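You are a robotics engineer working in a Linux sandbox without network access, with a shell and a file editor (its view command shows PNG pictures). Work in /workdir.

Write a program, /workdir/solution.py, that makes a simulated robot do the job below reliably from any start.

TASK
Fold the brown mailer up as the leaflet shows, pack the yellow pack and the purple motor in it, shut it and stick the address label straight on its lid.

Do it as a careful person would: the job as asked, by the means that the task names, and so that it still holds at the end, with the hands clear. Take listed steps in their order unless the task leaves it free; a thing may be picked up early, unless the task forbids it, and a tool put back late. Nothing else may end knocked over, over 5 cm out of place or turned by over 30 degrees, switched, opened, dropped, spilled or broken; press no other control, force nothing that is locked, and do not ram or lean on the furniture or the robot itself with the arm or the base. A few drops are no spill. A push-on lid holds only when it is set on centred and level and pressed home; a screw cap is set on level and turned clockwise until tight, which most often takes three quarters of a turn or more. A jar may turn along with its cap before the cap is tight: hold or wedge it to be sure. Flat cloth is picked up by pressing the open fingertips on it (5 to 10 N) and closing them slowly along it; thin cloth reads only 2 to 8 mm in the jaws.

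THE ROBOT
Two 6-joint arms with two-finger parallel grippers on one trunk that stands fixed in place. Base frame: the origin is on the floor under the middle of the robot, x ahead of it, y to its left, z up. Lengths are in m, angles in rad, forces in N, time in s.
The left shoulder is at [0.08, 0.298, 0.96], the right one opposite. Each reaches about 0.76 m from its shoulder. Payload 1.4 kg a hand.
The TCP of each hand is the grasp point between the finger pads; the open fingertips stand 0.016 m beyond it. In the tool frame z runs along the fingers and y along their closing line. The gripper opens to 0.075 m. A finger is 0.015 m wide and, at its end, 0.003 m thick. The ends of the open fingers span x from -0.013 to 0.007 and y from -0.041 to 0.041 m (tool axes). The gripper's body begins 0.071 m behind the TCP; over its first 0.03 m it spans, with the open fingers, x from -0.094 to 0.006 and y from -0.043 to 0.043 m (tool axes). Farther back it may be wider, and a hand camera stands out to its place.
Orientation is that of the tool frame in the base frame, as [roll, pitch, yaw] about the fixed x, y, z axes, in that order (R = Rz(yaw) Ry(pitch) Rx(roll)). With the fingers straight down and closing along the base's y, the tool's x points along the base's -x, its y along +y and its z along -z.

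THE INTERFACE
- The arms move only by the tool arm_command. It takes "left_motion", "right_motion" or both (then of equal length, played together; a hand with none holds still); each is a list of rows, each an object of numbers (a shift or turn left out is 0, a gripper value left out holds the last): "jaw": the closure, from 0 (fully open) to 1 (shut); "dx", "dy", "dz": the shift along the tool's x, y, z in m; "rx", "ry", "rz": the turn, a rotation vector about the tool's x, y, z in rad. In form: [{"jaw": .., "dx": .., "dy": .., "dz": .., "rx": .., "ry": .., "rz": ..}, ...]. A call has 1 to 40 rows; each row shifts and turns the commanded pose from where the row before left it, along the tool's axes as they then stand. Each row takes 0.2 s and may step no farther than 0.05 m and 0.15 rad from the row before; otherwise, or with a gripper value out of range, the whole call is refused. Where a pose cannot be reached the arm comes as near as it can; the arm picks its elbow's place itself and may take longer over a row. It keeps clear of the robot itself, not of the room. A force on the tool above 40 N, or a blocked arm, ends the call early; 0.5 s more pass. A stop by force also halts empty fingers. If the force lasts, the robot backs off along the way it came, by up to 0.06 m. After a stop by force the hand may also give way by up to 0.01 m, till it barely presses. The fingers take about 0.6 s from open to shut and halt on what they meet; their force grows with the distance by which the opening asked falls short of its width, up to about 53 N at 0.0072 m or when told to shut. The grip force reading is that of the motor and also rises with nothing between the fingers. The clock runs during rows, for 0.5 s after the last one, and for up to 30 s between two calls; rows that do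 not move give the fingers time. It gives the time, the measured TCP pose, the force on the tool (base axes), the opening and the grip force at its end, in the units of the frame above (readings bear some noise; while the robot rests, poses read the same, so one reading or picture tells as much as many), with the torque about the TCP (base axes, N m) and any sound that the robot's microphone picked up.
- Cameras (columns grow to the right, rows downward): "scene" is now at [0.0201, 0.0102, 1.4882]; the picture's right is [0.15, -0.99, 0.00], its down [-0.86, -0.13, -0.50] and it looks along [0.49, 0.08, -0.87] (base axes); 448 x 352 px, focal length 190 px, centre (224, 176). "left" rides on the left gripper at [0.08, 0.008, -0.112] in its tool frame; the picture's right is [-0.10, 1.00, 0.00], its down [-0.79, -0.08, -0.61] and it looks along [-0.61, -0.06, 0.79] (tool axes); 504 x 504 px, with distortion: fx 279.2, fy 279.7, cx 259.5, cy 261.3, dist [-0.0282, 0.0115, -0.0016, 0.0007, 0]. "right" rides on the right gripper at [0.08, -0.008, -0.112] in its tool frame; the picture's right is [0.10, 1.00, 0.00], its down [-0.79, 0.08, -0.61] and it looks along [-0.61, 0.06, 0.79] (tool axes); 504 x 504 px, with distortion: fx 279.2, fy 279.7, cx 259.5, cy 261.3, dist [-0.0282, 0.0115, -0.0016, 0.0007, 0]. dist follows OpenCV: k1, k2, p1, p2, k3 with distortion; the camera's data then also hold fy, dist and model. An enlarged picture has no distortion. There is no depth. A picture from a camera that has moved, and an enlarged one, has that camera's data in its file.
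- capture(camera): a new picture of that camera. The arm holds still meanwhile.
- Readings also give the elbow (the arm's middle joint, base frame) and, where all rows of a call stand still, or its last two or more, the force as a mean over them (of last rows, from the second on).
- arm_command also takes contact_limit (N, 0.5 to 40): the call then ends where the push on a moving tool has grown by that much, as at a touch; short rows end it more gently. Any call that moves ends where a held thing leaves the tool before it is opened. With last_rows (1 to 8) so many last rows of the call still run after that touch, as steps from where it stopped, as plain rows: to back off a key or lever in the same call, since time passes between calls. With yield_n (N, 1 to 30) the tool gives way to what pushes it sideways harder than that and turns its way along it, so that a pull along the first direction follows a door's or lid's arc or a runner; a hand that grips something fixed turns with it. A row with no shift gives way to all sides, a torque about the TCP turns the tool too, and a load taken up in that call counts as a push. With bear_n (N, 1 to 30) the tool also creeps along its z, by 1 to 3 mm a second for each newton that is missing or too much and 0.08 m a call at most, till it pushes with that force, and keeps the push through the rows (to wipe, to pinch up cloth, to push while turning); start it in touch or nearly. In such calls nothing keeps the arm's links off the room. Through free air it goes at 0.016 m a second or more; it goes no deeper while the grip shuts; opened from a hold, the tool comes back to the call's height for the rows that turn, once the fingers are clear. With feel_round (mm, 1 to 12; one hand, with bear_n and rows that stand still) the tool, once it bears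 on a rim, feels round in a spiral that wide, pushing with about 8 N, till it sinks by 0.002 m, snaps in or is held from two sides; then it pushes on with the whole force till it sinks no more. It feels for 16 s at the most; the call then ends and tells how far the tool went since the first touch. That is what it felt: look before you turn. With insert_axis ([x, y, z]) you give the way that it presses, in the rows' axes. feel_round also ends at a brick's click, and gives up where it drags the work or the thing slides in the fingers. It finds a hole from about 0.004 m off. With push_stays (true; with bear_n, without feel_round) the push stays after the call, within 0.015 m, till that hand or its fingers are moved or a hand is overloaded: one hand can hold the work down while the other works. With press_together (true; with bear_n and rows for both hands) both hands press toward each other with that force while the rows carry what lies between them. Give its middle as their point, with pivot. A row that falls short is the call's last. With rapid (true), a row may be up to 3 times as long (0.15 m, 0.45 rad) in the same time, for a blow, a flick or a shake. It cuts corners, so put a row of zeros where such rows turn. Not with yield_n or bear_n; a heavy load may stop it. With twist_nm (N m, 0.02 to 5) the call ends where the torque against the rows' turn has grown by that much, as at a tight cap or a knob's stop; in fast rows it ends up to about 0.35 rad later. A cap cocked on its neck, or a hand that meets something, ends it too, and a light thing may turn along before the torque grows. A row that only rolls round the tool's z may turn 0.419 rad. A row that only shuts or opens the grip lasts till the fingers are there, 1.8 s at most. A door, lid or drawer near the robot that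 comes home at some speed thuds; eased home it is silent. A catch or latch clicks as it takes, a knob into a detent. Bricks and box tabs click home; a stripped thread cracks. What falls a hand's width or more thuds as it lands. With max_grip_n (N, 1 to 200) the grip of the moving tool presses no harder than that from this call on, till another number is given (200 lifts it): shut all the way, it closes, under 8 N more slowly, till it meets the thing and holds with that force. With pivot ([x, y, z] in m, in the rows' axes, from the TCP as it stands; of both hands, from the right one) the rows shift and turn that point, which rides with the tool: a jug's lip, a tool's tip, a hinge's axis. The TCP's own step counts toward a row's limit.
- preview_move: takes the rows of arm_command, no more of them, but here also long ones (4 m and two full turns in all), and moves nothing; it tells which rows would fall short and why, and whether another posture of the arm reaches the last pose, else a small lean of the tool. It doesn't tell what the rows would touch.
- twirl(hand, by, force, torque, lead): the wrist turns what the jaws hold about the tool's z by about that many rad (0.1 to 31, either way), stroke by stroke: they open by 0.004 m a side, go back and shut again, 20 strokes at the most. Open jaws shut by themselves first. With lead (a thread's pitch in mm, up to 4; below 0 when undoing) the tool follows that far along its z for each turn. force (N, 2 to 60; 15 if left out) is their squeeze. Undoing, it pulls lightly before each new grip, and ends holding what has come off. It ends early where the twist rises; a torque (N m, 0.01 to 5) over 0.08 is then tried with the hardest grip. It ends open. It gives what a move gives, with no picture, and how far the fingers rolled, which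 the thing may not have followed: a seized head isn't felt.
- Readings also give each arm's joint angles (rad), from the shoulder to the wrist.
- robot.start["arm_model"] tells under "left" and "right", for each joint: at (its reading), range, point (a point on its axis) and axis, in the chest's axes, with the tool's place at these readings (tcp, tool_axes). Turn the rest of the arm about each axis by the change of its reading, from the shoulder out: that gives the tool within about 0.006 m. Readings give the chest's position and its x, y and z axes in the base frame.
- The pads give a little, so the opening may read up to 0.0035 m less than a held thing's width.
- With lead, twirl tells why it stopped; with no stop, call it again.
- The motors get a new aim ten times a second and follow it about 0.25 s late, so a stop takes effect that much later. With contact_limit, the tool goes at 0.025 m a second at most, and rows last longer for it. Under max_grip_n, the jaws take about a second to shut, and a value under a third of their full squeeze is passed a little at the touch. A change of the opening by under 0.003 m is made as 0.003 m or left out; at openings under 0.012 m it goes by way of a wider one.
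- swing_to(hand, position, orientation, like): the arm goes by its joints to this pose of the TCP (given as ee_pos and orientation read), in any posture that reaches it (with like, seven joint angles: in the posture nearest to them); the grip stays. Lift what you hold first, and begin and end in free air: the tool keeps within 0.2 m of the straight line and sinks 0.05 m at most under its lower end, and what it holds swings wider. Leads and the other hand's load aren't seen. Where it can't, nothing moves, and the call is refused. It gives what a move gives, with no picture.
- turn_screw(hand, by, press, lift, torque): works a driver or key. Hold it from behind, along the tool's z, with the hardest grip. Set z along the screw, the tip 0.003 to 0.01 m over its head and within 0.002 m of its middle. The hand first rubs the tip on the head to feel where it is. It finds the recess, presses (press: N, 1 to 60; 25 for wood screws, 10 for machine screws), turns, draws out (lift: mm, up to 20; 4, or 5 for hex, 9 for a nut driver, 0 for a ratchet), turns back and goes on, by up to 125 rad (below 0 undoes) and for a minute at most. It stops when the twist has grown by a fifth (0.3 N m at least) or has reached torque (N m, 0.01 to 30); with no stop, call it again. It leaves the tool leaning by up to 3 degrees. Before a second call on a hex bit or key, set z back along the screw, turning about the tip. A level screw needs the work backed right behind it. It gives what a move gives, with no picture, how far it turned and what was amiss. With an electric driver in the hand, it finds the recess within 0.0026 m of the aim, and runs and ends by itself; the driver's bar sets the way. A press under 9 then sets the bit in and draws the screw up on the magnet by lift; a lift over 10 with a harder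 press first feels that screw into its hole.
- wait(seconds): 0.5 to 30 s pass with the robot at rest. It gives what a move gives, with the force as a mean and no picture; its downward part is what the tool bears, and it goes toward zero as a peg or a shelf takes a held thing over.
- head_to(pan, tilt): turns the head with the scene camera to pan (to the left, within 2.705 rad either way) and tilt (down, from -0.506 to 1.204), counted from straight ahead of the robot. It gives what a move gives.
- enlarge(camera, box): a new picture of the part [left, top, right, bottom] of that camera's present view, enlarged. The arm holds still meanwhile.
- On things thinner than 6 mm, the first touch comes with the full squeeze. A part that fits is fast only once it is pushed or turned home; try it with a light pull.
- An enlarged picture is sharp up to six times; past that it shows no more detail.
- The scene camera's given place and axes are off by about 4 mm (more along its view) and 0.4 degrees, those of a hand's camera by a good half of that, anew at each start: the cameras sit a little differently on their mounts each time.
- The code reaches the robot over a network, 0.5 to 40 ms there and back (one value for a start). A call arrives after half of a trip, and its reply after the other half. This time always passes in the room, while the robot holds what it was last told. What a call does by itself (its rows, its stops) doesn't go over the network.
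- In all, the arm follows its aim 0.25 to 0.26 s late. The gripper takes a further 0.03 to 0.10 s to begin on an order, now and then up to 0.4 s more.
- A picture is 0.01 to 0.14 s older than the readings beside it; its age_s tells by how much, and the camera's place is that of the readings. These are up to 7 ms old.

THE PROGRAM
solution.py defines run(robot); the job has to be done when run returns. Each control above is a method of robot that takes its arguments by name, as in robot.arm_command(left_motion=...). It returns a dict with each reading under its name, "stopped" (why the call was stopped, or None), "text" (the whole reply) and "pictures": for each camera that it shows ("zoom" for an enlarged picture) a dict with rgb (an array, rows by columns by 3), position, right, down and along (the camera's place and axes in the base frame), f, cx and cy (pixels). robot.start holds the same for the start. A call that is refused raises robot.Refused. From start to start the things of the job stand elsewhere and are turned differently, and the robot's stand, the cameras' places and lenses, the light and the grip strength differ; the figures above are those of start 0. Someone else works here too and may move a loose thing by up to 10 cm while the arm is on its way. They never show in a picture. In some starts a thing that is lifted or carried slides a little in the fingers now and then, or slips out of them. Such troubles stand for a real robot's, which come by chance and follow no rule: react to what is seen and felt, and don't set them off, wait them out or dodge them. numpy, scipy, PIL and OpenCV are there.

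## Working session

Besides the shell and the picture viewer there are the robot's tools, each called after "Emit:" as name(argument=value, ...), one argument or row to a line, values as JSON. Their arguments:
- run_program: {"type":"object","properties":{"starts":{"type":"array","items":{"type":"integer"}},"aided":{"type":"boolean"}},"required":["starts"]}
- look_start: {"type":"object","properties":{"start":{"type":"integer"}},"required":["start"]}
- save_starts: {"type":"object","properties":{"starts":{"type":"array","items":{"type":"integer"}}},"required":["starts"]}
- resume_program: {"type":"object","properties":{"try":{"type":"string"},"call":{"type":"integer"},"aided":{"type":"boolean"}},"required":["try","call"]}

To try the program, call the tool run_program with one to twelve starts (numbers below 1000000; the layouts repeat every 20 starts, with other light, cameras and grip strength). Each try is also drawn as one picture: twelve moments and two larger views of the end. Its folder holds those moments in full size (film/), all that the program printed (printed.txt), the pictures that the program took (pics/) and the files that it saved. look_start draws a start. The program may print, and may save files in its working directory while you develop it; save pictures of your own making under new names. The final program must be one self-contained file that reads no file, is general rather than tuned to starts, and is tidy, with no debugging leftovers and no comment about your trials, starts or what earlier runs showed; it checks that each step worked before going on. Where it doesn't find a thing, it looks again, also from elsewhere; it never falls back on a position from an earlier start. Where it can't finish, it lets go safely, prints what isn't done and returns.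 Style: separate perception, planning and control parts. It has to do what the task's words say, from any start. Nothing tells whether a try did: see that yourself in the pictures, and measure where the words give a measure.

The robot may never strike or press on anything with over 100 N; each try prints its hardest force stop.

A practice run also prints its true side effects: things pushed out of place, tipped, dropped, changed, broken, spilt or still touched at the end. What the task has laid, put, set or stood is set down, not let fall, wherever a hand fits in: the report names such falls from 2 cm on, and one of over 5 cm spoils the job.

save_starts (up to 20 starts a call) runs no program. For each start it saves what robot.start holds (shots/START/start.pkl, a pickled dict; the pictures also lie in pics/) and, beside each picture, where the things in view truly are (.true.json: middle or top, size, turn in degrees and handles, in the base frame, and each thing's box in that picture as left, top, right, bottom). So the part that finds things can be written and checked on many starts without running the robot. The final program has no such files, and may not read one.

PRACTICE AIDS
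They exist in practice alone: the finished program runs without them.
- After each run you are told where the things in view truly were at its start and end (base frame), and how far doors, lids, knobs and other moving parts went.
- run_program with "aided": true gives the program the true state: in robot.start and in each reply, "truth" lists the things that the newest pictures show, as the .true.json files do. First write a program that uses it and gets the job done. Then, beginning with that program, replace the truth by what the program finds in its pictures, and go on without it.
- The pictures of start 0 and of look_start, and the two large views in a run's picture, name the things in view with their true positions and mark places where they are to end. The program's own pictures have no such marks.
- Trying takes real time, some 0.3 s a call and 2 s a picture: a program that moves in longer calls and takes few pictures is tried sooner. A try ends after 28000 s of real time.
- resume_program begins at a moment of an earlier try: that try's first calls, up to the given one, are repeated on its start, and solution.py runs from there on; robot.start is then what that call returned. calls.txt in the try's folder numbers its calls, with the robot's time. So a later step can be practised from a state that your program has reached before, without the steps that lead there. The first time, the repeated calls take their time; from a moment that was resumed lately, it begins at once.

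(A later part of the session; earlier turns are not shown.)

```bash
cd /workdir && cat src/i_steps.py
```

```text
# ======================================================================================
# The job, step by step
# ======================================================================================
class Steps:
    def plan(self, what, script_of, ranges_of, dislike=None, hands=HANDS, movable=True):
        """The script for a piece of work, with the working hand and the values that leave the most room.

        Where it is much easier with the mailer elsewhere, the mailer is taken there instead."""
        def best(elsewhere):
            plans = [Plan(self.arms, self.scene, script_of, hand, ranges_of(hand), dislike, self.attempt,
                          self.hints.get((what, hand, self.attempt)), elsewhere) for hand in hands]
            self.hints.update({(what, plan.hand, self.attempt): plan.values for plan in plans})
            return self.chosen(what, min(plans, key=lambda plan: plan.cost), elsewhere)

        here = best(False)
        if movable and here.room < 0.008 + 0.004 * self.attempt and self.relocations[what, self.attempt] < 1 + 2 * (here.room < 0):
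            there = best(True)
            if there.cost < 0.7 * here.cost and there.room > -0.002:
                self.relocations[what, self.attempt] += 1
                self.carry(there.move)
                raise Postponed
        if here.room < -0.002 - 0.0015 * self.attempt:
            raise NoRoom("no room to " + what)
        return script_of(here.hand, **here.values)

    def perform(self, script):
        self.script = script
        self.hands.sounds.clear()
        self.hands.travel(script.stages[0].ways, self.scene, script.stages[0].load)
        self.check_unmoved()
        legs = []
        stages = [stage for stage in script.stages[1:] if stage.step]
        for stage in stages:
            if stage.free:
                self.hands.travel({hand: w for hand, w in stage.ways.items() if w is not self.hands.way[hand]}, stage.scene, stage.load)
                continue
            legs.append((stage.ways, stage.step))
            if stage.pause is not None or stage.settle or stage is stages[-1]:
                self.hands.follow(legs, **({"max_grip_n": stage.grip} if stage.grip else {}))
                legs, self.scene = [], stage.scene
                if stage.settle:
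                    self.hands.settle(script.hand)
                if stage.pause:
                    self.hands.wait(stage.pause)
                self.note(stage)
                if stage.check:
                    stage.check()

    def home_bearing(self, hand):
        """The direction from the mailer to an arm's foot, in the mailer's frame."""
        u, v, _ = apply(inv(self.scene.box), self.arms[hand].base)
        return np.degrees(np.arctan2(v, u))

    def stance(self, hand, prefix="", tilt=(0, 48)):
        """Ranges of heading, tilt and roll that suit an arm."""
        home = self.home_bearing(hand)
        return {prefix + "heading": (home + 50, home + 310), prefix + "tilt": tilt, prefix + "roll": (home - 125, home + 125)}

    def pin(self, hand, tilt=(-35, 48)):
        """Ranges of heading and tilt for the hand that holds the card down while this one works."""
        home = self.home_bearing(other_than(hand))
        return {"hold_heading": (home + 55, home + 305), "hold_tilt": tilt}

    def gape(self):
        """How wide the jaws come round the front wall, whose place is less sure while the blank can tip."""
        return 0.036 if "back" in self.done else 0.056

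    def arrived(self, hand, within, otherwise):
        def check():
            if np.linalg.norm(self.hands.miss(hand)) > within:
                raise Trouble(otherwise)
        return check

    def gripped(self, hand, what):
        def check():
            if self.hands.opening(hand) < 0.0012:
                raise Trouble(f"the jaws missed the {what}")
        return check

    # ---- front and back wall ---------------------------------------------------------
    def raise_front(self, top=77):
        """Pins the back wall and lifts the front edge with a pad: once, to leave it clear of the board, and once more,
        until the wall slides into the jaws. Then bends both creases far enough for a finger to get under the walls."""
        scene = self.scene.laid_flat()
        forward, start, kink = scene.box[:3, 1], max(scene.angles["back"], 0), max(scene.angles["front"], 0)
        flat, rest = start < 6 and kink < 15, 38

        def tipped(tip, front):
            return scene.but(scene.box @ turn_about(BACK_CREASE, -X * rad(tip)), back=tip, front=front)

        def script_of(hand, scoop_u, tilt, u, flip, skew, hold_u, hold_v, hold_heading, hold_tilt):
            def scoop(tip, squeeze=0.0, depth=0.0, leant=0.0, opening=0.06):
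                R = scene.box[:3, :3] @ rot(vec(rad(tilt), 0, 0)) @ aim(180, leant * skew, 90 + 90 * np.sign(flip))
                return scooping(tipped(tip, 0 if flat else kink), scoop_u, R, opening, squeeze, min(tip / 8, 1.4, squeeze), depth)

            def bending(tip, angle, force=(0, 0, 0)):
                then = tipped(tip, angle)
                return pinching(then.panel("front"), place, 90 + skew, flip).pushing(then.box[:3, :3] @ force), None, then

            place = vec(u, -0.094, 0)
            hold = straddling(scene.box, hold_u, hold_v + 0.032 * abs(cos(hold_heading)), hold_heading, hold_tilt)
            s = Script(hand, tipped(start, kink), ["front", "front_earL", "front_earR"])
            first, depth = (0, 0) if flat else (start, 0.01)
            before = scoop(first, 0, depth).moved(-0.009 * forward)
            self.press_flat(s, before.moved(0.03 * Z), hold, 20, "back")
            s.add(before.moved(0.002 * Z), step=0.012)
            s.ways[hand].room = np.abs(scene.on_board(apply(scene.box, vec(scoop_u, -0.1255, 0))) + 0.001) + (-0.007 if flat else PLENTY)
            if flat:
                s.via(before.pushing(-8 * Z), pause=0, check=lambda: self.hands.touch_down(hand))
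                s.via(before.pushing(-3 * Z))
                s.via(scoop(0).pushing(forward - 4 * Z), step=0.004)
                s.via(scoop(0).pushing(7 * forward - 5 * Z), hold.pushing(-20 * Z - 3 * forward), pause=0)
                for tip in (0, 1, 4, 10, 20):
                    s.add(scoop(tip, 7), None, tipped(tip, 0), step=0.012, weighed=tip == 10)
                s.add(scoop(34, 7), None, tipped(34, 0), step=0.012, pause=0)
                s.via(scoop(20, 3), step=0.03)
                s.via(scoop(14).moved(-0.012 * forward))
                s.via(before.moved(0.001 * Z), None, tipped(0, 0))
                s.via(before.pushing(-3 * Z), pause=0)
                s.via(scoop(0).pushing(3 * forward - 3 * Z), step=0.004)
            s.via(scoop(first, 6, depth), step=0.004, pause=0)
            for tip in np.linspace(first, max(40 - kink, first), 5):
                s.via(scoop(tip, 6, depth, np.interp(tip, [first + 10, first + 60], [0, 0.8])), step=0.015)
            last = max(56 - kink, first)
            s.add(scoop(last, 4, 0.016, 0.75, 0.04), None, tipped(last, kink), step=0.012, pause=0)
            s.add(bending(58, 24)[0].opened(0.02), hold.pushing(-16 * Z), tipped(58, 24), step=0.012, pause=0)
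            s.via(*bending(58, 24), pause=0.5, check=self.gripped(hand, "front wall"))
            s.add(*bending(top, 16, 2.4 * Z), step=0.03, pause=6)
            s.via(*bending(55, 22), step=0.03)
            s.via(None, hold)
            s.add(None, hold.backed(0.02), pause=0)
            s.via(None, self.aside(other_than(hand)), free=True)
            s.via(*bending(40, 42), step=0.03)
            s.add(*bending(20, 62), step=0.03)
            for angle in (80, 94):
                then = scene.but(back=rest, front=angle)
                s.add(pinching(then.panel("front"), place, 90 + skew, flip).pushing(-3 * Z), None, then, step=0.03)
            s.stages[-1].pause = 2
            done = pinching(scene.but(front=75).panel("front"), place, 90 + skew, flip)
            s.via(done)
            s.via(done.opened(0.05))
            s.via(done.opened(0.05).backed(0.05), None, scene.but(back=rest, front=48), step=0.03)
            return s

        self.perform(self.plan("raise the front wall", script_of, lambda hand: dict(
            scoop_u=(-0.066, 0.066), tilt=(7, 9), u=(-0.062, 0.062), flip=(-1, 1), skew=(-48, 48), hold_u=(-0.068, 0.068), hold_v=(0.078, 0.108),
            **self.pin(hand)), lambda scoop_u, u, hold_u, skew, **_:
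            0.15 * abs(scoop_u - hold_u) + 0.1 * abs(scoop_u - u) + 0.01 * (abs(u) < 0.028) + 0.01 * (abs(scoop_u) < 0.022) + 1e-4 * abs(skew), movable=False))

    def press_flat(self, script, work, hold, force, panel="base"):
        """Stages that set the holding fingers on a panel, which may stand tipped, and press it down."""
        pressed, ends = script.scene, apply(hold.T, [(0, y * hold.opening / 2, TIP[2]) for y in (-1, 1)])
        rise = apply(self.scene.panel(panel) @ inv(pressed.panel(panel)), ends) - ends
        rise = np.where(rise[..., 0, 2:] > rise[..., 1, 2:], rise[..., 0, :], rise[..., 1, :])
        script.add(work, hold.moved(rise + 0.03 * Z), self.scene)
        script.via(None, hold.moved(rise + 0.004 * Z), step=0.015)
        script.via(None, hold.moved(0.002 * Z), step=0.012)
        script.via(None, hold.pushing(-force * Z), pressed, pause=0)

    def sweep(self, script, name, at, angles, away, dwell, or_else=lambda angle: ()):
        """Stages in which shut fingers bend a crease through these angles, hold it there and let it spring back."""
        scene, start, top = script.scene, angles[0], angles[-1]
        end = SET_SHARE * top
        script.add(at(start))
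        for k, angle in enumerate(angles[1:], 1):
            script.add(at(angle, np.clip((angle - start) / 30, 0, 1)), None, scene.but(**{name: angle}),
                       step=0.009, pause=dwell if angle == top else None)
            for angles_then in or_else(angle):
                script.or_else(**angles_then)
        for angle in np.linspace(top, end - 8, 5)[1:]:
            script.via(at(angle), step=0.03)
        script.add(at(end - 8).backed(away), None, scene.but(**{name: end}), step=0.03)

    def crease_front(self, top=144):
        """Bends the front wall right over, so that it springs back to upright."""
        scene = self.scene.laid_flat()
        angles = np.linspace(scene.angles["front"] - 4, top, 7)

        def script_of(hand, u, heading, tilt, roll, follow, hold_u, hold_v, hold_heading, hold_tilt):
            def at(angle, load=0.0):
                R = scene.box[:3, :3] @ rot(-X * rad(follow * (angle - top))[..., None]) @ aim(heading, tilt, roll)
                return sweeping(scene.but(front=angle).panel("front"), FRONT_AND_EARS, -side * u, -0.103, R,
                                load * np.interp(angle, [125, top], [3.8, 11]))
            side, s = self.arms[hand].side, Script(hand, scene, ["front"])
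            hold = straddling(scene.box, side * hold_u, hold_v - 0.022 * abs(cos(hold_heading)), hold_heading, hold_tilt, 0.04)
            self.press_flat(s, at(angles[0]).backed(0.04), hold, 20)
            self.sweep(s, "front", at, angles, 0.04, 12)
            s.via(None, hold)
            s.via(None, hold.moved(0.05 * Z))
            return s

        self.perform(self.plan("fold the front wall", script_of, lambda hand: dict(
            u=(0.022, 0.065), follow=(0, 0.4), hold_u=(-0.02, 0.07), hold_v=(0.03, 0.043), **self.stance(hand, tilt=(10, 55)),
            **self.pin(hand)),
            lambda u, hold_u, heading, tilt, **_: 0.15 * (u + hold_u) + 3e-4 * np.maximum(30 - tilt * sin(heading), 0)))

    def crease_back(self, top=147):
        """Bends the back wall right over, by the lid and at last by its own rim, so that it springs back to upright."""
        scene = self.scene.laid_flat()
        angles = np.r_[np.linspace(scene.angles["back"] - 4, 95, 4), 110, 122, 133]
        self.attempts["crease again"] += scene.angles["back"] > 76

        def script_of(hand, first_u, last_u, first_v, last_v, follow, heading, tilt, roll, hold_u, hold_heading, hold_tilt, **last):
            def at(angle, load=0.0, slid=0.0):
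                stance = between((heading, tilt, roll), last.values(), slid)
                R = scene.box[:3, :3] @ rot(X * rad((1 - slid) * follow * (angle - top))[..., None]) @ aim(*stance)
                u, v = between((first_u, first_v), (last_u, last_v), np.interp(angle, [angles[0], 100], [0, 1]))
                v = v + slid * (0.106 - v)
                return lifting_lid(scene.but(back=angle), -side * u, v, R, load * 0.24 / (v - 0.0515))
            side, s = self.arms[hand].side, Script(hand, scene, ["lid", "back", "wingL", "wingR"])
            hold = straddling(scene.box, side * hold_u, 0, hold_heading, hold_tilt, 0.072)
            self.press_flat(s, at(angles[0]).backed(0.07), hold, 22)
            s.add(at(angles[0]))
            for angle in angles[1:]:
                w, then = at(angle, np.clip((angle - angles[0]) / 30, 0, 1)), scene.but(back=angle)
                s.add(sparing_wing(w, then, "RL"[int(side > 0)]), None, then)
            for slid in (0.5, 1):
                w = at(131, 0.9, slid)
                s.add(w.pushing(w.force - 0.45 * np.linalg.norm(w.force, axis=-1)[..., None] * s.scene.panel("back")[:3, 1]))
            bent = at(top, 0, 1).pushing(scene.box[:3, :3] @ [0, -3.8, -11.4])
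            s.add(bent, None, scene.but(back=top), pause=0, check=lambda: self.bear_on(hand, bent, scene.but(back=top).panel("back")))
            s.via(at(133, 1, 1), step=0.03)
            s.via(at(133, 1, 0.5), step=0.03)
            for angle in np.linspace(133, 72, 5):
                s.via(at(angle, 0.5 * (angle > 100)), step=0.03)
            s.add(at(72).backed(0.07), None, scene.but(back=80), step=0.03)
            s.via(None, hold)
            s.via(None, hold.moved(0.05 * Z))
            return s

        self.perform(self.plan("fold the back wall", script_of, lambda hand: dict(
            first_u=(0.05, 0.095), last_u=(0, 0.062), first_v=(0.165, 0.19), last_v=(0.16, 0.2), follow=(0, 0.5), hold_u=(0.14, 0.195),
            **self.stance(hand, tilt=(30, 70)), **self.pin(hand, (-48, 48)), **self.stance(hand, "last_", (0, 50))),
            lambda first_u, last_u, last_v, hold_u, heading, roll, last_heading, last_roll, **_:
            0.15 * first_u + 0.02 * (last_u + hold_u) / (last_v - 0.05) + 2e-5 * (abs(heading - last_heading) + abs(roll - last_roll))))

    def bear_on(self, hand, w, wall, torque=0.82):
        """Keeps a torque on the back wall, wherever on it the fingers have come to lie, and eases it as the wall creeps."""
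        outward, inward = wall[:3, 1], wall[:3, 2]
        reached = lambda: apply(self.hands.pose(hand), TIP) - apply(w.T, TIP)
        start = reached() @ inward
        for k in range(5):
            lever, crept = 0.0545 + reached() @ outward, reached() @ inward - start
            torque = np.clip(torque * (1 - 30 * (crept - 0.009) * (k > 0)), 0.6, 0.92)
< truncated lines 247-515 >
...  every = 2 if inside else item["every"]
            quarter = np.floor(quarter / every) * every
            width = np.max(item["widths"][np.int32(quarter) % 2])

            def holding(frame, lean, spare):
                R = rot(vec(0, 0, quarter * np.pi / 2)) @ rot(vec(0, rad(tilt), 0)) @ rot(vec(rad(lean), 0, 0)) @ aim(0, 0, 0)
                w = way(frame, item["grip"], R, min(width + spare, FULL_OPENING), TIP - 0.005 * Z)
                spared = np.vstack([block_points(*block, 0.008) for block in rest.blocks.values()])
                w.room = np.minimum(0.012 + hand_room(w.T, apply(frame, item["spared"]), width, False).min(-1),
                                    0.004 + hand_room(w.T, spared, w.opening, False).min(-1))
                return w

            end = goal @ pose(R=rot(vec(0, 0, rad(turn + item["alike"] * (about > 0)))))
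            grip, held, put = holding(start, lean, 0.028), holding(start, 0 * lean, 0), holding(end, 0 * lean, 0.006)
            s = Script(hand, rest, anchored=True)
            s.add(grip.backed(0.06))
            s.via(grip.backed(0.05), pause=0, check=lambda: scene.holds(name) or self.confirm(hand, name, start))
            s.add(grip, step=0.012, settle=True)
            s.via(grip.opened(0), pause=0.5, grip=item["squeeze"], check=self.gripped(hand, name))
            s.add(held.opened(0).moved(0.02 * Z), step=0.008, pause=0)
            s.anchored = not inside
            s.add(put.opened(0).moved((0.085 if inside else 0.02) * Z), free=True, load=(inv(held.T) @ start, SIZES[name]))
            if inside:
                s.via(put.opened(0).moved(0.08 * Z), pause=0, check=self.check_unmoved)
                s.via(put.opened(0).moved(0.048 * Z), step=0.012, pause=0, check=self.arrived(hand, 0.009, f"the {name} does not go in"))
            s.via(put.opened(0).moved(0.007 * Z), step=0.012, settle=True)
            s.via(put.opened(0).pushing(-1.5 * Z), step=0.004, pause=0)
            s.add(put, pause=0)
            if inside and name == "pack":
                tips, u, v = apply(put.T, TIP), scene.box[:3, 0], scene.box[:3, 1]
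                put = Way(turn_about(tips, -v * rad(15)) @ put.T, width + 0.01).moved(0.022 * u + 0.002 * Z)
                s.add(put, step=0.006)
            s.add(put.moved(0.08 * Z), step=0.015, pause=0, grip=200)
            s.via(scene=scene.placed(name, goal @ pose(0.018 * (inside and name == "pack") * -Y)))
            return s

        script = self.plan("move the " + name, script_of, lambda hand: dict(
            quarter=(0, 3.99), tilt=(-58, 58), lean=(-22, 22), turn=turns, about=(-1, 1)),
            lambda lean, tilt, turn, **_: 5e-4 * abs(lean) + 3e-5 * abs(tilt) + 3e-5 * abs(turn), ["left"], False)
        try:
            self.perform(script)
        except Trouble:
            if self.hands.holds_something(script.hand):
                grip, _, lifted = (stage.ways[script.hand] for stage in script.stages[2:5])
                self.hands.travel({script.hand: lifted}, rest, script.stages[5].load)
                self.hands.go(script.hand, lifted.moved(-0.02 * Z), grip, step=0.005)
            self.scene = scene
            raise

    def park(self, name):
        """Sets an item down where the left hand reaches it well and it is in the way of nothing."""
        self.find_closely(name)
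        scene, (low, high) = self.scene, np.sort(self.scene.board, 0)[[0, -1]]
        P = np.stack(np.meshgrid(*np.linspace(low, high, 60).T[:2], scene.floor + (SIZES[name][2] - CARD) / 2), -1).reshape(-1, 3)
        others = cdist(P, [T[:3, 3] for other, (T, _) in scene.blocks.items() if other != name]).min(1)
        reach = np.linalg.norm((P - self.arms["left"].base)[:, :2], axis=1)
        short = [(0.17 - scene.off_mailer(P)), 3 * (0.05 - scene.on_board(P)), 3 * (0.11 - others), 2 * (np.abs(reach - 0.35) - 0.08)]
        self.move_item(name, pose(P[np.argmin(np.maximum(short, 0).sum(0) - 0.02 * P[:, 1])], scene.box[:3, :3] @ rot(Z * rad(ITEMS[name]["seat"][2]))),
                       (-70, 70), False)

    def pack(self, name):
        """Brings the mailer to where it can be filled, shut and labelled, and puts an item in."""
        goal = handy_place(self.scene, 0.27)
        if not self.attempt and np.abs(apply(goal, PANEL_CORNERS["base"]) - apply(self.scene.box, PANEL_CORNERS["base"])).max() > 0.025:
            self.carry(goal @ inv(self.scene.box))
            raise Postponed
        self.find_closely(name)
        u, v, yaw = ITEMS[name]["seat"]
        try:
            self.move_item(name, self.scene.box @ pose([u, v, (CARD + SIZES[name][2]) / 2], rot(Z * rad(yaw))), ITEMS[name]["turns"], True)
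        except NoRoom:
            self.park(name)

    # ---- the lid ---------------------------------------------------------------------
    def fold_tuck(self, top=92):
        """Takes the tuck flap in the jaws and turns it over about its crease, bearing down on the upright lid."""
        scene = self.scene
        start = scene.angles["tuck"]

        def script_of(hand, u, slant, flip, reach):
            def at(angle, load=0.0):
                then = scene.but(tuck=angle)
                w = pinching(then.panel("tuck"), vec(side * u, 0.216 + reach, 0), -90 - side * slant, flip)
                hinge = apply(inv(w.T) @ then.panel("tuck"), np.array([0, 0.21, 0]))
                return Way(w.T, 0, hinge, -load * then.panel("lid")[:3, 1]), None, then
            side, s = -self.arms[hand].side, Script(hand, scene, ["tuck"])
            grip = at(start)[0].opened(0.03)
            s.add(grip.backed(0.04))
            s.add(grip, pause=0)
            s.via(grip.opened(0), pause=0.5, check=self.gripped(hand, "tuck flap"))
            for angle in np.linspace(start, top, 6):
                s.add(*at(angle, 4))
            s.stages[-1].pause = 8
            s.via(*at(SET_SHARE * top, 1))
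            done = at(SET_SHARE * top)[0].opened(0.03)
            s.via(done)
            s.add(done.backed(0.05))
            return s

        self.perform(self.plan("fold the tuck flap", script_of, lambda hand: dict(
            u=(0, 0.04), slant=(0, 60), flip=(-1, 1), reach=(0.025, 0.038))))

    def fold_wing(self, tag, top=166):
        """Pushes a wing over until it lies on the lid, so that it springs back to a little past square."""
        scene, name, side = self.scene, "wing" + tag, 1 if tag == "R" else -1
        angles = np.linspace(scene.angles[name] - 10, top, 8)
        parts = [part * (side, 1) for part in (rectangle(0.102, 0.128, 0.145, 0.185), rectangle(0.05, 0.092, 0.1165, 0.216),
                                               rectangle(0.08, 0.128, 0.192, 0.21))]

        def script_of(hand, v, heading, tilt, roll, last_heading, last_tilt, last_roll, turn_at, **hold):
            def at(angle, load=0.0):
                stance = between((heading, tilt, roll), (last_heading, last_tilt, last_roll), np.clip(0.5 + (angle - turn_at) / 130, 0, 1))
                then = scene.but(lid=scene.angles["lid"] + 8 * load * cos(angle), **{name: angle})
                return sweeping(then.panel(name), OUTLINES[name], side * 0.112, v, scene.box[:3, :3] @ aim(*stance), load * 3, parts)
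            s = Script(hand, scene, [name])
            _, release = self.hold_front(s, at(angles[0]).backed(0.06), **hold, upright=scene.angles["front"])
            self.sweep(s, name, at, angles, 0.07, 8)
            release()
            return s

        self.perform(self.plan("fold the " + name, script_of, lambda hand: dict(
            **self.HOLD_FRONT, **self.stance(hand, tilt=(0, 70)), **self.stance(hand, "last_", (0, 75)), turn_at=(50, 110), v=(0.162, 0.172)),
            lambda v, heading, roll, last_heading, last_roll, tilt, last_tilt, **_:
            0.1 * (v - 0.16) + 1e-5 * (abs(heading - last_heading) + abs(roll - last_roll) + tilt + last_tilt), [HANDS[side > 0]]))

    def shut_lid(self, bent=116):
        """Sets the open jaws astride the tuck's crease: one finger keeps the tuck bent while the other brings the lid
        down, until the tuck is inside the front wall."""
        scene = self.scene
        start, rest = scene.angles["lid"], scene.angles["tuck"]

        def script_of(hand, u, across, flip, first_lean):
            def tool(lean, opening, direction):
                R = rot(vec(rad(first_lean + lean), 0, 0)) @ aim(0, across, 90 + 90 * np.sign(flip))
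                return R, opening, pad(R, opening, direction) + vec(TIP_HALF_WIDTH * np.clip(-7 * R[..., 2, 0], -1, 1), 0, 0)

            def astride(lid, tuck, load=1.0, lever=0.038):
                turn, then = 0.8 * np.clip(lid - 22, 0, 35), scene.but(lid=lid, tuck=tuck)
                under, tip = panel_pose("lid", then.angles), apply(panel_pose("tuck", then.angles), vec(0, 0.216 + lever, -CARD / 2))
                reach = (apply(inv(under), tip)[2] + CARD / 2) / cos(lid - np.mean(first_lean) - turn)
                force = load * vec(0, min(4.2 * sin(lid), 2.2), -max(4.2 * cos(lid), 3.2))
                return way(scene.box, tip + vec(u, 0, 0), *tool(turn, reach if tuck > 95 else 0.055, Y), force), None, then

            def pressing(lid, turn, opening, force):
                then = scene.but(lid=lid, tuck=100)
                under = panel_pose("lid", then.angles)
                return way(scene.box, apply(under, vec(u, 0.18, -CARD / 2)), *tool(turn, opening, -Y), -force * Z), None, then

            s = Script(hand, scene, ["tuck", "lid", "wingL", "wingR", "front"])
            if start < 60:
                s.add(astride(start, rest - 10, 0, 0.043)[0].moved(0.03 * Z))
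                s.add(*astride(start, rest, 0, 0.043), step=0.01)
                s.add(*astride(min(start + 6, 48), 92, 0.8, 0.04), step=0.01)
                for lid in (22, 34, 45, 56, 66):
                    s.add(*astride(max(lid, min(start + 6, 48)), bent), step=0.008)
            else:
                s.add(pressing(start - 20, 20, 0.044, 0)[0])
            s.add(*pressing(74, 20, 0.044, 5), step=0.004)
            s.add(*pressing(82, 14, 0.05, 5), step=0.004)
            s.add(*pressing(90, 8, 0.056, 6), step=0.004)
            s.add(*pressing(90, 8, 0.056, 12), pause=5)
            s.via(pressing(90, 8, 0.056, 0)[0], pause=0)
            s.via(pressing(90, 0, FULL_OPENING, 0)[0].moved(0.1 * Z), None, scene.but(lid=90, tuck=90))
            return s

        self.perform(self.plan("shut the lid", script_of, lambda hand: dict(
            u=(-0.025, 0.025), across=(-35, 35), flip=(-1, 1), first_lean=(-8, 5)),
            lambda u, across, first_lean, **_: 0.1 * abs(u) + 2e-4 * abs(across) + 2e-4 * abs(first_lean + 4)))

    # ---- the label -------------------------------------------------------------------
    def stick_label(self):
        """Takes the label by the end that stands out of the feeder, peels it off and lays it on the lid, far end first."""
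        if not self.label_grip:
            self.done.discard("label")
            self.find_closely("feeder")
        scene, label, hinge = self.scene, self.scene.blocks["feeder"][0] @ LABEL_ON_FEEDER, np.array([0, -0.012, 0])
        goal = scene.box @ LABEL_SEAT

        def script_of(hand, u, slant, skew, flip, last_slant, hold_heading, hold_tilt):
            def holding(frame, slant, lift=0.0, ahead=0.0):
                frame = frame @ pose([0, ahead, lift]) @ turn_about(hinge, vec(-rad(slant), 0, 0))
                return pinching(frame, place, 90 + skew, flip)
            place = vec(u, -0.031, 0)
            grip = pinching(label @ turn_about(place, vec(-rad(slant), 0, 0)), place, 90 + skew, flip, 0.03)
            hold = straddling(goal @ pose(-CARD / 2 * Z), 0, 0.02, hold_heading, hold_tilt, 0.02)
            s = Script(hand, scene, ["feeder", "lid"], ["lid"])
            load = inv(holding(label, 0).T) @ label @ pose(0.01 * Y), np.array([0.06, 0.06, 0.02])
            if not self.label_grip:
                s.add(grip.backed(0.05))
                s.via(grip.backed(0.04), pause=0, check=lambda: self.confirm(hand, "feeder", scene.blocks["feeder"][0]))
                s.add(grip, step=0.01, settle=True)
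                s.via(grip.opened(0.016))
                s.via(holding(label, slant), step=0.005, pause=0.5, check=lambda: self.done.add("label"))
                s.add(holding(label, slant, 0.03, 0.004), step=0.005)
                s.add(holding(label, slant, 0.085, 0.02), step=0.008, pause=0, check=lambda: self.label_grip.update(u=u, skew=skew, flip=flip))
            s.add(holding(goal, last_slant, 0.08), free=True, load=load)
            s.via(holding(goal, last_slant, 0.055 * sin(np.mean(last_slant)) + 0.025, 0.006), pause=0, check=self.check_unmoved)
            s.via(holding(goal, last_slant, 0.055 * sin(np.mean(last_slant)) + 0.008, 0.006), step=0.01, settle=True)
            laid = holding(goal, last_slant)
            s.add(laid, step=0.005, pause=0, check=self.label_grip.clear)
            s.add(None, hold.moved(0.04 * Z), free=True)
            s.add(None, hold.moved(0.002 * Z), step=0.01, pause=0)
            s.add(None, hold.pushing(-8 * Z), pause=0)
            below = Way(laid.T, 0.014, pad(laid.T[..., :3, :3], 0.014, Z))
            below = below.moved(apply(laid.T, TIP) - laid.T[..., :3, 3] - turned(laid.T[..., :3, :3], below.point))
            s.via(below, pause=0)
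            s.add(below.moved(-0.03 * goal[:3, 1]), step=0.004, pause=0)
            s.add(below.moved(-0.03 * goal[:3, 1]).backed(0.03), hold)
            s.via(None, hold.moved(0.05 * Z))
            return s

        self.perform(self.plan("stick the label on", script_of, lambda hand: dict(
            u=(-0.015, 0.015), slant=(15, 55), skew=(-60, 60), flip=(-1, 1), last_slant=(20, 50), **self.pin(hand, (0, 48)))
            | {name: (value, value) for name, value in self.label_grip.items()},
            lambda u, slant, skew, last_slant, **_: 0.1 * abs(u) + 2e-4 * (slant + last_slant) + 1e-4 * abs(skew), ["right"], False))

    def smooth_label(self):
        """Presses the label on, row by row from its far end, and with it the lid home."""
        scene = self.scene
        label = scene.box @ pose(np.r_[apply(inv(scene.box), self.label[:3, 3])[:2], LABEL_SEAT[2, 3]])

        def script_of(hand, tilt, flip):
            s = Script(hand, scene, ["lid"])
            for v in np.linspace(0.03, -0.032, 5):
                R = aim(90, tilt, 90 * np.sign(flip))
                on = way(label, vec(0, v, tip_reach(R, Z)), R, 0.036)
                s.add(on.moved((0.025 if s.stages else 0.04) * Z))
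                s.via(on.moved(0.002 * Z), step=0.01, pause=0)
                s.via(on.pushing(-12 * Z), pause=0.5)
                s.via(on)
                s.via(on.moved(0.025 * Z))
            return s

        self.perform(self.plan("press the label on", script_of, lambda hand: dict(tilt=(-10, 35), flip=(-1, 1)),
                               lambda tilt, **_: 1e-4 * abs(tilt), movable=False))
        self.done.add("smoothed")
```

```bash
cd /workdir && sed -n 246,516p src/i_steps.py
```

```text
            torque = np.clip(torque * (1 - 30 * (crept - 0.009) * (k > 0)), 0.6, 0.92)
            self.hands.go(hand, w.pushing(unit(w.force) * torque / max(lever, 0.056) + np.clip(500 * (0.05 - lever), 0, 4) * outward))
            self.hands.wait(2)
            self.note("bear")

    # ---- ears and side walls ---------------------------------------------------------
    def hold_front(self, script, work, hold_u, hold_skew, hold_flip, upright=88):
        """Stages that take the front wall in the jaws, set it upright and press it on the board.

        Gives the holding hand's way, and a function that adds the stages in which it lets go."""
        scene = script.scene
        place = vec(self.arms[script.hand].side * hold_u, -0.094, 0)
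        grip, hold = (pinching(scene.but(front=angle).panel("front"), place, 90 + hold_skew, hold_flip)
                      for angle in (scene.angles["front"], upright))
        script.touched = {**script.touched, other_than(script.hand): ["front"]}
        around = grip.opened(self.gape())
        script.add(work, around.backed(0.045))
        script.add(None, around, pause=0)
        script.via(None, grip, pause=0.5, check=self.gripped(other_than(script.hand), "front wall"))
        script.via(None, hold.pushing(-12 * Z), scene.but(front=upright), pause=0)

        def release():
            script.via(None, hold)
            for w in (grip, around, around.backed(0.05)):
                script.via(None, w, script.scene.but(front=scene.angles["front"]))
        return hold, release

    HOLD_FRONT = dict(hold_u=(0.028, 0.055), hold_skew=(-50, 50), hold_flip=(-1, 1))

    def fold_ear(self, wall, tag, top=156):
        """Pushes an ear in until it nearly lies on its wall, so that it springs back to square."""
        scene, name = self.scene.laid_flat(), wall + "_ear" + tag
        side, end = 1 if tag == "R" else -1, 1 if wall == "back" else -1
        angles = np.linspace(scene.angles[name] - 10, top, 8)
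        leant = scene.angles["back"]
        parts = [part * (side, end) for part in (rectangle(0.105, 0.127, 0.0545, 0.082 if wall == "back" else 0.099),
                                                 rectangle(0.06, 0.095, 0.0515, 0.1165), rectangle(0.08, 0.127, 0.092, 0.105))]

        def script_of(hand, v, heading, tilt, roll, last_heading, last_tilt, last_roll, turn_at, **hold):
            def at(angle, load=0.0):
                stance = between((heading, tilt, roll), (last_heading, last_tilt, last_roll), np.clip(0.5 + (angle - turn_at) / 130, 0, 1))
                then = scene.but(front=88, back=np.interp(angle, [80, 130], [leant + 6, 66]), **{name: angle})
                risen = np.interp(angle, [30, 90], [-0.006, 0.003]) * (wall == "back")
                return sweeping(then.panel(name), OUTLINES[name], side * 0.115, end * (v + risen), scene.box[:3, :3] @ aim(*stance), load * 2.3,
                                parts[:2 + (wall == "back")])
            s = Script(hand, scene, [name])
            _, release = self.hold_front(s, at(angles[0]).backed(0.06), **hold)
            self.sweep(s, name, at, angles, 0.07, 2, lambda angle: [{"back": 91 if angle < 110 else 60}][:wall == "back"])
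            release()
            return s

        self.perform(self.plan("fold the " + name, script_of, lambda hand: dict(
            **self.HOLD_FRONT, **self.stance(hand, tilt=(0, 58)), **self.stance(hand, "last_"), turn_at=(50, 100), v=(0.067, 0.074)),
            lambda v, heading, roll, last_heading, last_roll, tilt, last_tilt, **_:
            0.05 * v + 1e-5 * (abs(heading - last_heading) + abs(roll - last_roll) + tilt + last_tilt), [HANDS[side > 0]]))

    def set_back_wall(self, goal):
        """The back crease has some friction: a push on a wing, from behind or from the front, sets the wall's lean."""
        scene = self.scene.laid_flat()
        face = np.sign(goal - scene.angles["back"])
        start, goal = scene.angles["back"] - 9 * face, goal + face * min(1 + 2 * self.attempt, 4)
        by_flat_wing = [hand for hand, tag in zip(HANDS, "LR") if abs(scene.angles["wing" + tag]) < 30]

        def script_of(hand, u, heading, tilt, roll, **hold):
            def at(angle, push=0.0):
                frame = scene.but(back=angle).panel(wing) @ np.diag([face, 1, face, 1])
                return sweeping(frame, OUTLINES[wing] * (face, 1), face * side * u, 0.172, scene.box[:3, :3] @ aim(heading, tilt, roll), push)
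            side = -self.arms[hand].side
            wing = "wing" + "LR"[int(side > 0)]
            s = Script(hand, scene, [wing])
            _, release = self.hold_front(s, at(start).backed(0.05), **hold)
            s.add(at(start))
            s.add(at(goal, 0.5), None, s.scene.but(back=goal), step=0.008, pause=1)
            s.add(at(goal - 13 * face), step=0.006)
            s.add(at(goal - 13 * face).backed(0.05))
            release()
            return s

        self.perform(self.plan("set the back wall's lean", script_of, lambda hand: dict(
            **self.HOLD_FRONT, u=(0.1, 0.115), **self.stance(hand, tilt=(20, 70))), lambda u, **_: 0.1 * u, by_flat_wing or HANDS))

    def roll_side(self, tag):
        """Tips the mailer to get a finger under a side flap, stands the flap against the ears and rolls it over them:
        one finger bends the inner wall down while the other backs the outer wall, until the tab clicks home."""
        scene, side = self.scene.laid_flat(), 1 if tag == "R" else -1
        box, inward = scene.box, -side * scene.box[:3, 0]
        names = [part + tag for part in ("outer", "top", "inner")]
        rest, kink = scene.angles[names[0]], scene.angles[names[1]] + scene.angles[names[2]]
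        first = max(rest, 24)
        flat = rest + kink / 2 < first
        tipping = box @ pose(0.016 * Z) @ turn_about(-side * 0.083 * X, -side * Y * rad(8)) @ inv(box)

        def script_of(hand, v, lean, first_lean, first_across, across, **hold):
            def bent(outer, over):
                return s.scene.but(box, **dict(zip(names, (outer, min(0.7 * over, 90), max(0.3 * over, over - 90)))))

            def pushed(outer, over, load=1.0):
                tilt, leant = between((first_across, first_lean), (across, lean), np.interp(outer + over - kink, [62, 102], [0, 1]))
                shut = sweeping(bent(outer, over).panel(names[2]), OUTLINES[names[2]], side * 0.199, v,
                                box[:3, :3] @ leaning(-side * tilt, leant), load * np.interp(over, [kink, kink + 50], [1.2, 2.8]))
                return with_one_finger(shut, np.interp(outer + over - kink, [36, 67], [0.012, 0.07]), inward)

            def straddled(over, gap, tilt, lever):
                tip = apply(panel_pose(names[2], bent(90, over).angles), vec(side * (0.155 + lever), 0, -CARD / 2))
                opening = (0.0845 + gap - side * tip[0]) / cos(tilt)
                R = leaning(-side * tilt, lean)
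                return way(box, vec(tip[0], v, tip[2]), R, opening, pad(R, opening, side * X), -(2 + sin(over)) * Z)

            def cupped(outer, load=1.0):
                tilt, leant = between((first_across + 4, first_lean), (across, lean), np.interp(outer, [50, 90], [0, 1]))
                R, wall = leaning(-side * tilt, leant), fold(names[0], outer)
                return way(box, apply(wall, vec(side * 0.131, v, -CARD / 2)), R, 0.07, pad(R, 0.07, -side * X), 2.5 * load * wall[:3, 2])

            def stand_up():
                under = pushed(first - 0.1 * kink, kink - 5 - 0.1 * kink, 0)
                if flat:
                    s.via(None, held)
                    s.add(under.moved(-0.04 * inward), Way(tipping @ held.T), s.scene.but(tipping @ box))
                    s.add(under)
                    s.add(pushed(first, kink + 10), held.pushing(-2 * Z), bent(first, kink + 10), step=0.008, pause=0)
                else:
                    s.add(under)
                s.via(None, held.pushing(-12 * Z), pause=0)
                for outer in np.linspace(first, 91, 5)[1:]:
                    s.add(pushed(outer, kink + 12), None, bent(outer, kink + 12))
                for over in (45, 70, 88):
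                    if over > kink + 12:
                        s.add(pushed(90, over), None, bent(90, over), step=0.012)

            def stand_up_again():
                s.add(cupped(rest - 10, 0))
                for outer in np.linspace(rest, 91, 4):
                    s.add(cupped(outer), None, s.scene.but(**{names[0]: outer}), step=0.008)

            def roll_over():
                for over, gap, tilt, lever in ((112, 0.004, 18, 0.036), (130, 0.004, 10, 0.041), (150, 0.003, 3, 0.046)):
                    s.add(straddled(over, gap, tilt, lever), None, bent(90, over), step=0.008)
                s.stages[-1].pause, s.stages[-1].check = 0, self.arrived(hand, 0.02, "the fingers did not get round the side wall")
                s.via(straddled(160, 0.002, 0, 0.049), pause=0)
                s.via(straddled(168, 0.001, -2, 0.052), pause=0)

            s = Script(hand, scene, names + ["front_ear" + tag, "back_ear" + tag])
            home = straddled(180, 0.001, -3, 0.05)
            if self.rolled(tag):
                begin, phases = home.opened(0.034).backed(0.075), [lambda: s.add(home.opened(0.034).backed(0))]
            elif kink > 80:
                begin, phases = cupped(rest - 10).backed(0.05), [stand_up_again, roll_over]
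            else:
                begin, phases = pushed(first - 0.1 * kink, kink - 5 - 0.1 * kink).moved(0.02 * Z - 0.04 * inward), [stand_up, roll_over]
            held, release = self.hold_front(s, begin, **hold)
            for phase in phases:
                phase()
            s.via(home.opened(0.014), pause=0)
            s.add(home.opened(0.009), None, bent(90, 180), step=0.004, pause=0, check=lambda: self.stroke_home(hand, tag, home, inward))
            clear = home.opened(0.03).moved(0.01 * inward)
            s.via(clear, pause=0)
            s.add(clear.backed(0.095), pause=0)
            release()
            return s

        self.perform(self.plan("roll the side wall", script_of, lambda hand: dict(
            v=(-0.025, 0.005), lean=(0, 45), first_lean=(0, 35), first_across=(45, 58), across=(25, 40), **self.HOLD_FRONT),
            lambda v, lean, **_: 0.1 * abs(v) + 1e-4 * lean, [HANDS[side > 0]]))

    def stroke_home(self, hand, tag, home, inward):
        """The inner finger pushes the inner wall out over its slot and strokes it down, until the tab clicks."""
        for side in "LR":
            self.done.discard("seated" + side)
            self.attempts["seat_side", (side,)] = 0
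        top, low = home.opened(0.018), home.opened(0.018).moved(-0.006 * Z)
        for push in (6, 8, 10):
            self.hands.go(hand, top, top.pushing(-push * inward), low.pushing(-push * (inward + 0.6 * Z)), step=0.003)
            self.note("stroke")
            self.hands.go(hand, low.pushing(-4 * (inward + Z)))
            self.note("eased")
            if self.clicked(tag):
                return
            self.hands.go(hand, low.moved(0.002 * inward), top.moved(0.002 * inward))

    def clicked(self, tag):
        if "click" in self.hands.sounds:
            self.done.add(tag)
        return tag in self.done

    def seat_side(self, tag):
        """Presses on the top of a rolled side wall, which sends its tab right home."""
        scene, side = self.scene.laid_flat(), 1 if tag == "R" else -1

        def script_of(hand, v, tilt, flip):
            R = aim(90, tilt, 90 + 90 * np.sign(flip))
            on = way(scene.box, vec(side * 0.079, v, 0.068), R)
            s = Script(hand, scene, [part + tag for part in ("outer", "top", "inner", "front_ear", "back_ear")])
            s.add(on.moved(0.03 * Z))
            s.add(on.moved(0.003 * Z), step=0.012, pause=0)
            s.via(on.pushing(-15 * Z), pause=0.5, check=self.arrived(hand, 0.012, "the fingers missed the side wall"))
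            s.via(on)
            s.via(on.moved(0.04 * Z))
            return s

        self.perform(self.plan("seat the side wall", script_of, lambda hand: dict(v=(-0.02, 0.0), tilt=(0, 25), flip=(-1, 1)),
                               lambda v, tilt, **_: 0.1 * abs(v) + 1e-4 * tilt, [HANDS[side > 0]]))
        self.done.add("seated" + tag)
        self.clicked(tag)

    # ---- moving the mailer -----------------------------------------------------------
    def turn_blank(self):
        """Pins the flat blank at one point and pushes it round that point by an edge, toward a handier pose."""
        scene, goal = self.scene, handy_place(self.scene, 0.315)

        def turning(pivot_u, pivot_v, swing, **_):
            return turn_about(apply(scene.box, vec(pivot_u, pivot_v, 0)), vec(0, 0, rad(swing)))

        def script_of(hand, edge, pivot_u, pivot_v, swing, heading, tilt, roll, follow, hold_heading, hold_tilt):
            def at(share, away=0.0):
                R = aim(heading - share * follow * swing, tilt, roll - share * follow * swing)
                place = point + out * (tip_reach(R, out) + away)[..., None] + vec(0, 0, tip_reach(R, Z) - CARD / 2)
                return way(turning(pivot_u, pivot_v, share * swing) @ scene.box, place, R, force=-3 * Z)
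            point, out = np.moveaxis(PUSHED_EDGES[np.int32(edge)], -2, 0)
            pivot, hold = vec(pivot_u, pivot_v, 0), straddling(scene.box, pivot_u, pivot_v, hold_heading, hold_tilt, 0)
            before, *after = (scene.room_to_move(turning(pivot_u, pivot_v, share * swing).reshape(-1, 4, 4)) for share in np.linspace(0, 1, 12))
            hold.room = np.min([-np.min([beyond(part, pivot) for part in BLANK_BARS], 0), 0.25 * np.sign(swing) * np.cross(out, point - pivot)[..., 2] - 0.018,
                                np.squeeze(np.min(after, 0) + 0.008 - np.minimum(before, 0.004))], 0)
            s = Script(hand, scene)
            s.via(at(0, 0.008).moved(0.03 * Z), hold.moved(0.03 * Z))
            s.add(at(0, 0.008).moved(0.002 * Z), hold, step=0.012, pause=0)
            s.via(at(0, 0.008), hold.pushing(-8 * Z), pause=0)
            for share in np.linspace(0, 1, 7):
                s.add(at(share), step=0.012)
            s.via(at(1, 0.008).moved(0.002 * Z), hold, pause=0)
            s.via(at(1, 0.008).moved(0.04 * Z), hold.moved(0.04 * Z), scene.but(turning(pivot_u, pivot_v, swing) @ scene.box))
            return s

        self.perform(self.plan("turn the blank", script_of, lambda hand: dict(
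            edge=(0, len(PUSHED_EDGES) - 0.01), pivot_u=(-0.2, 0.2), pivot_v=(-0.1, 0.26), swing=(-80, 80), follow=(0, 1),
            **self.stance(hand, tilt=(0, 35)), **self.pin(hand)), lambda **values: 8 * awkwardness(turning(**values) @ scene.box, goal), movable=False))

    def carry(self, move):
        """Slides the mailer by its front wall as far along a displacement as one grip allows."""
        scene, goal = self.scene, move @ self.scene.box

        def script_of(hand, u, skew, flip):
            def holding(share, lift=0.0):
                then = scene.with_mailer_moved(shifted(blend(scene.box, goal, part * share), lift * Z) @ inv(scene.box))
                return pinching(then.panel("front"), vec(u, -0.094, 0), 90 + skew, flip), None, then
            grip, end = holding(0)[0], holding(1)[0]
            s = Script(hand, scene, ["front"])
            s.add(grip.opened(self.gape()).backed(0.045))
            s.add(grip.opened(self.gape()), pause=0)
            s.via(grip, pause=0.5, check=self.gripped(hand, "front wall"))
            for share in np.linspace(0, 1, 4):
                s.add(*holding(share, 0.006))
            s.via(*holding(1), pause=0)
            s.add(end.opened(self.gape()))
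            s.add(end.opened(self.gape()).backed(0.05))
            return s

        for part in (1, 0.6, 0.3):
            with suppress(NoRoom):
                return self.perform(self.plan("move the mailer", script_of, lambda hand: dict(u=(-0.06, 0.06), skew=(-50, 50), flip=(-1, 1)),
                                              lambda u, skew, **_: 0.01 * (abs(u) < 0.028) + 0.02 * abs(u) + 2e-5 * abs(skew), movable=False))
        raise NoRoom("no room to move the mailer")

    # ---- the goods -------------------------------------------------------------------
    def move_item(self, name, goal, turns, inside):
        """Takes the pack or the motor and sets it down at a pose, turned by an angle out of a range."""
        scene, item = self.scene, ITEMS[name]
        start, rest = scene.blocks[name][0], scene.placed(name, None)

        def script_of(hand, quarter, tilt, lean, turn, about):
            every = 2 if inside else item["every"]
            quarter = np.floor(quarter / every) * every
```

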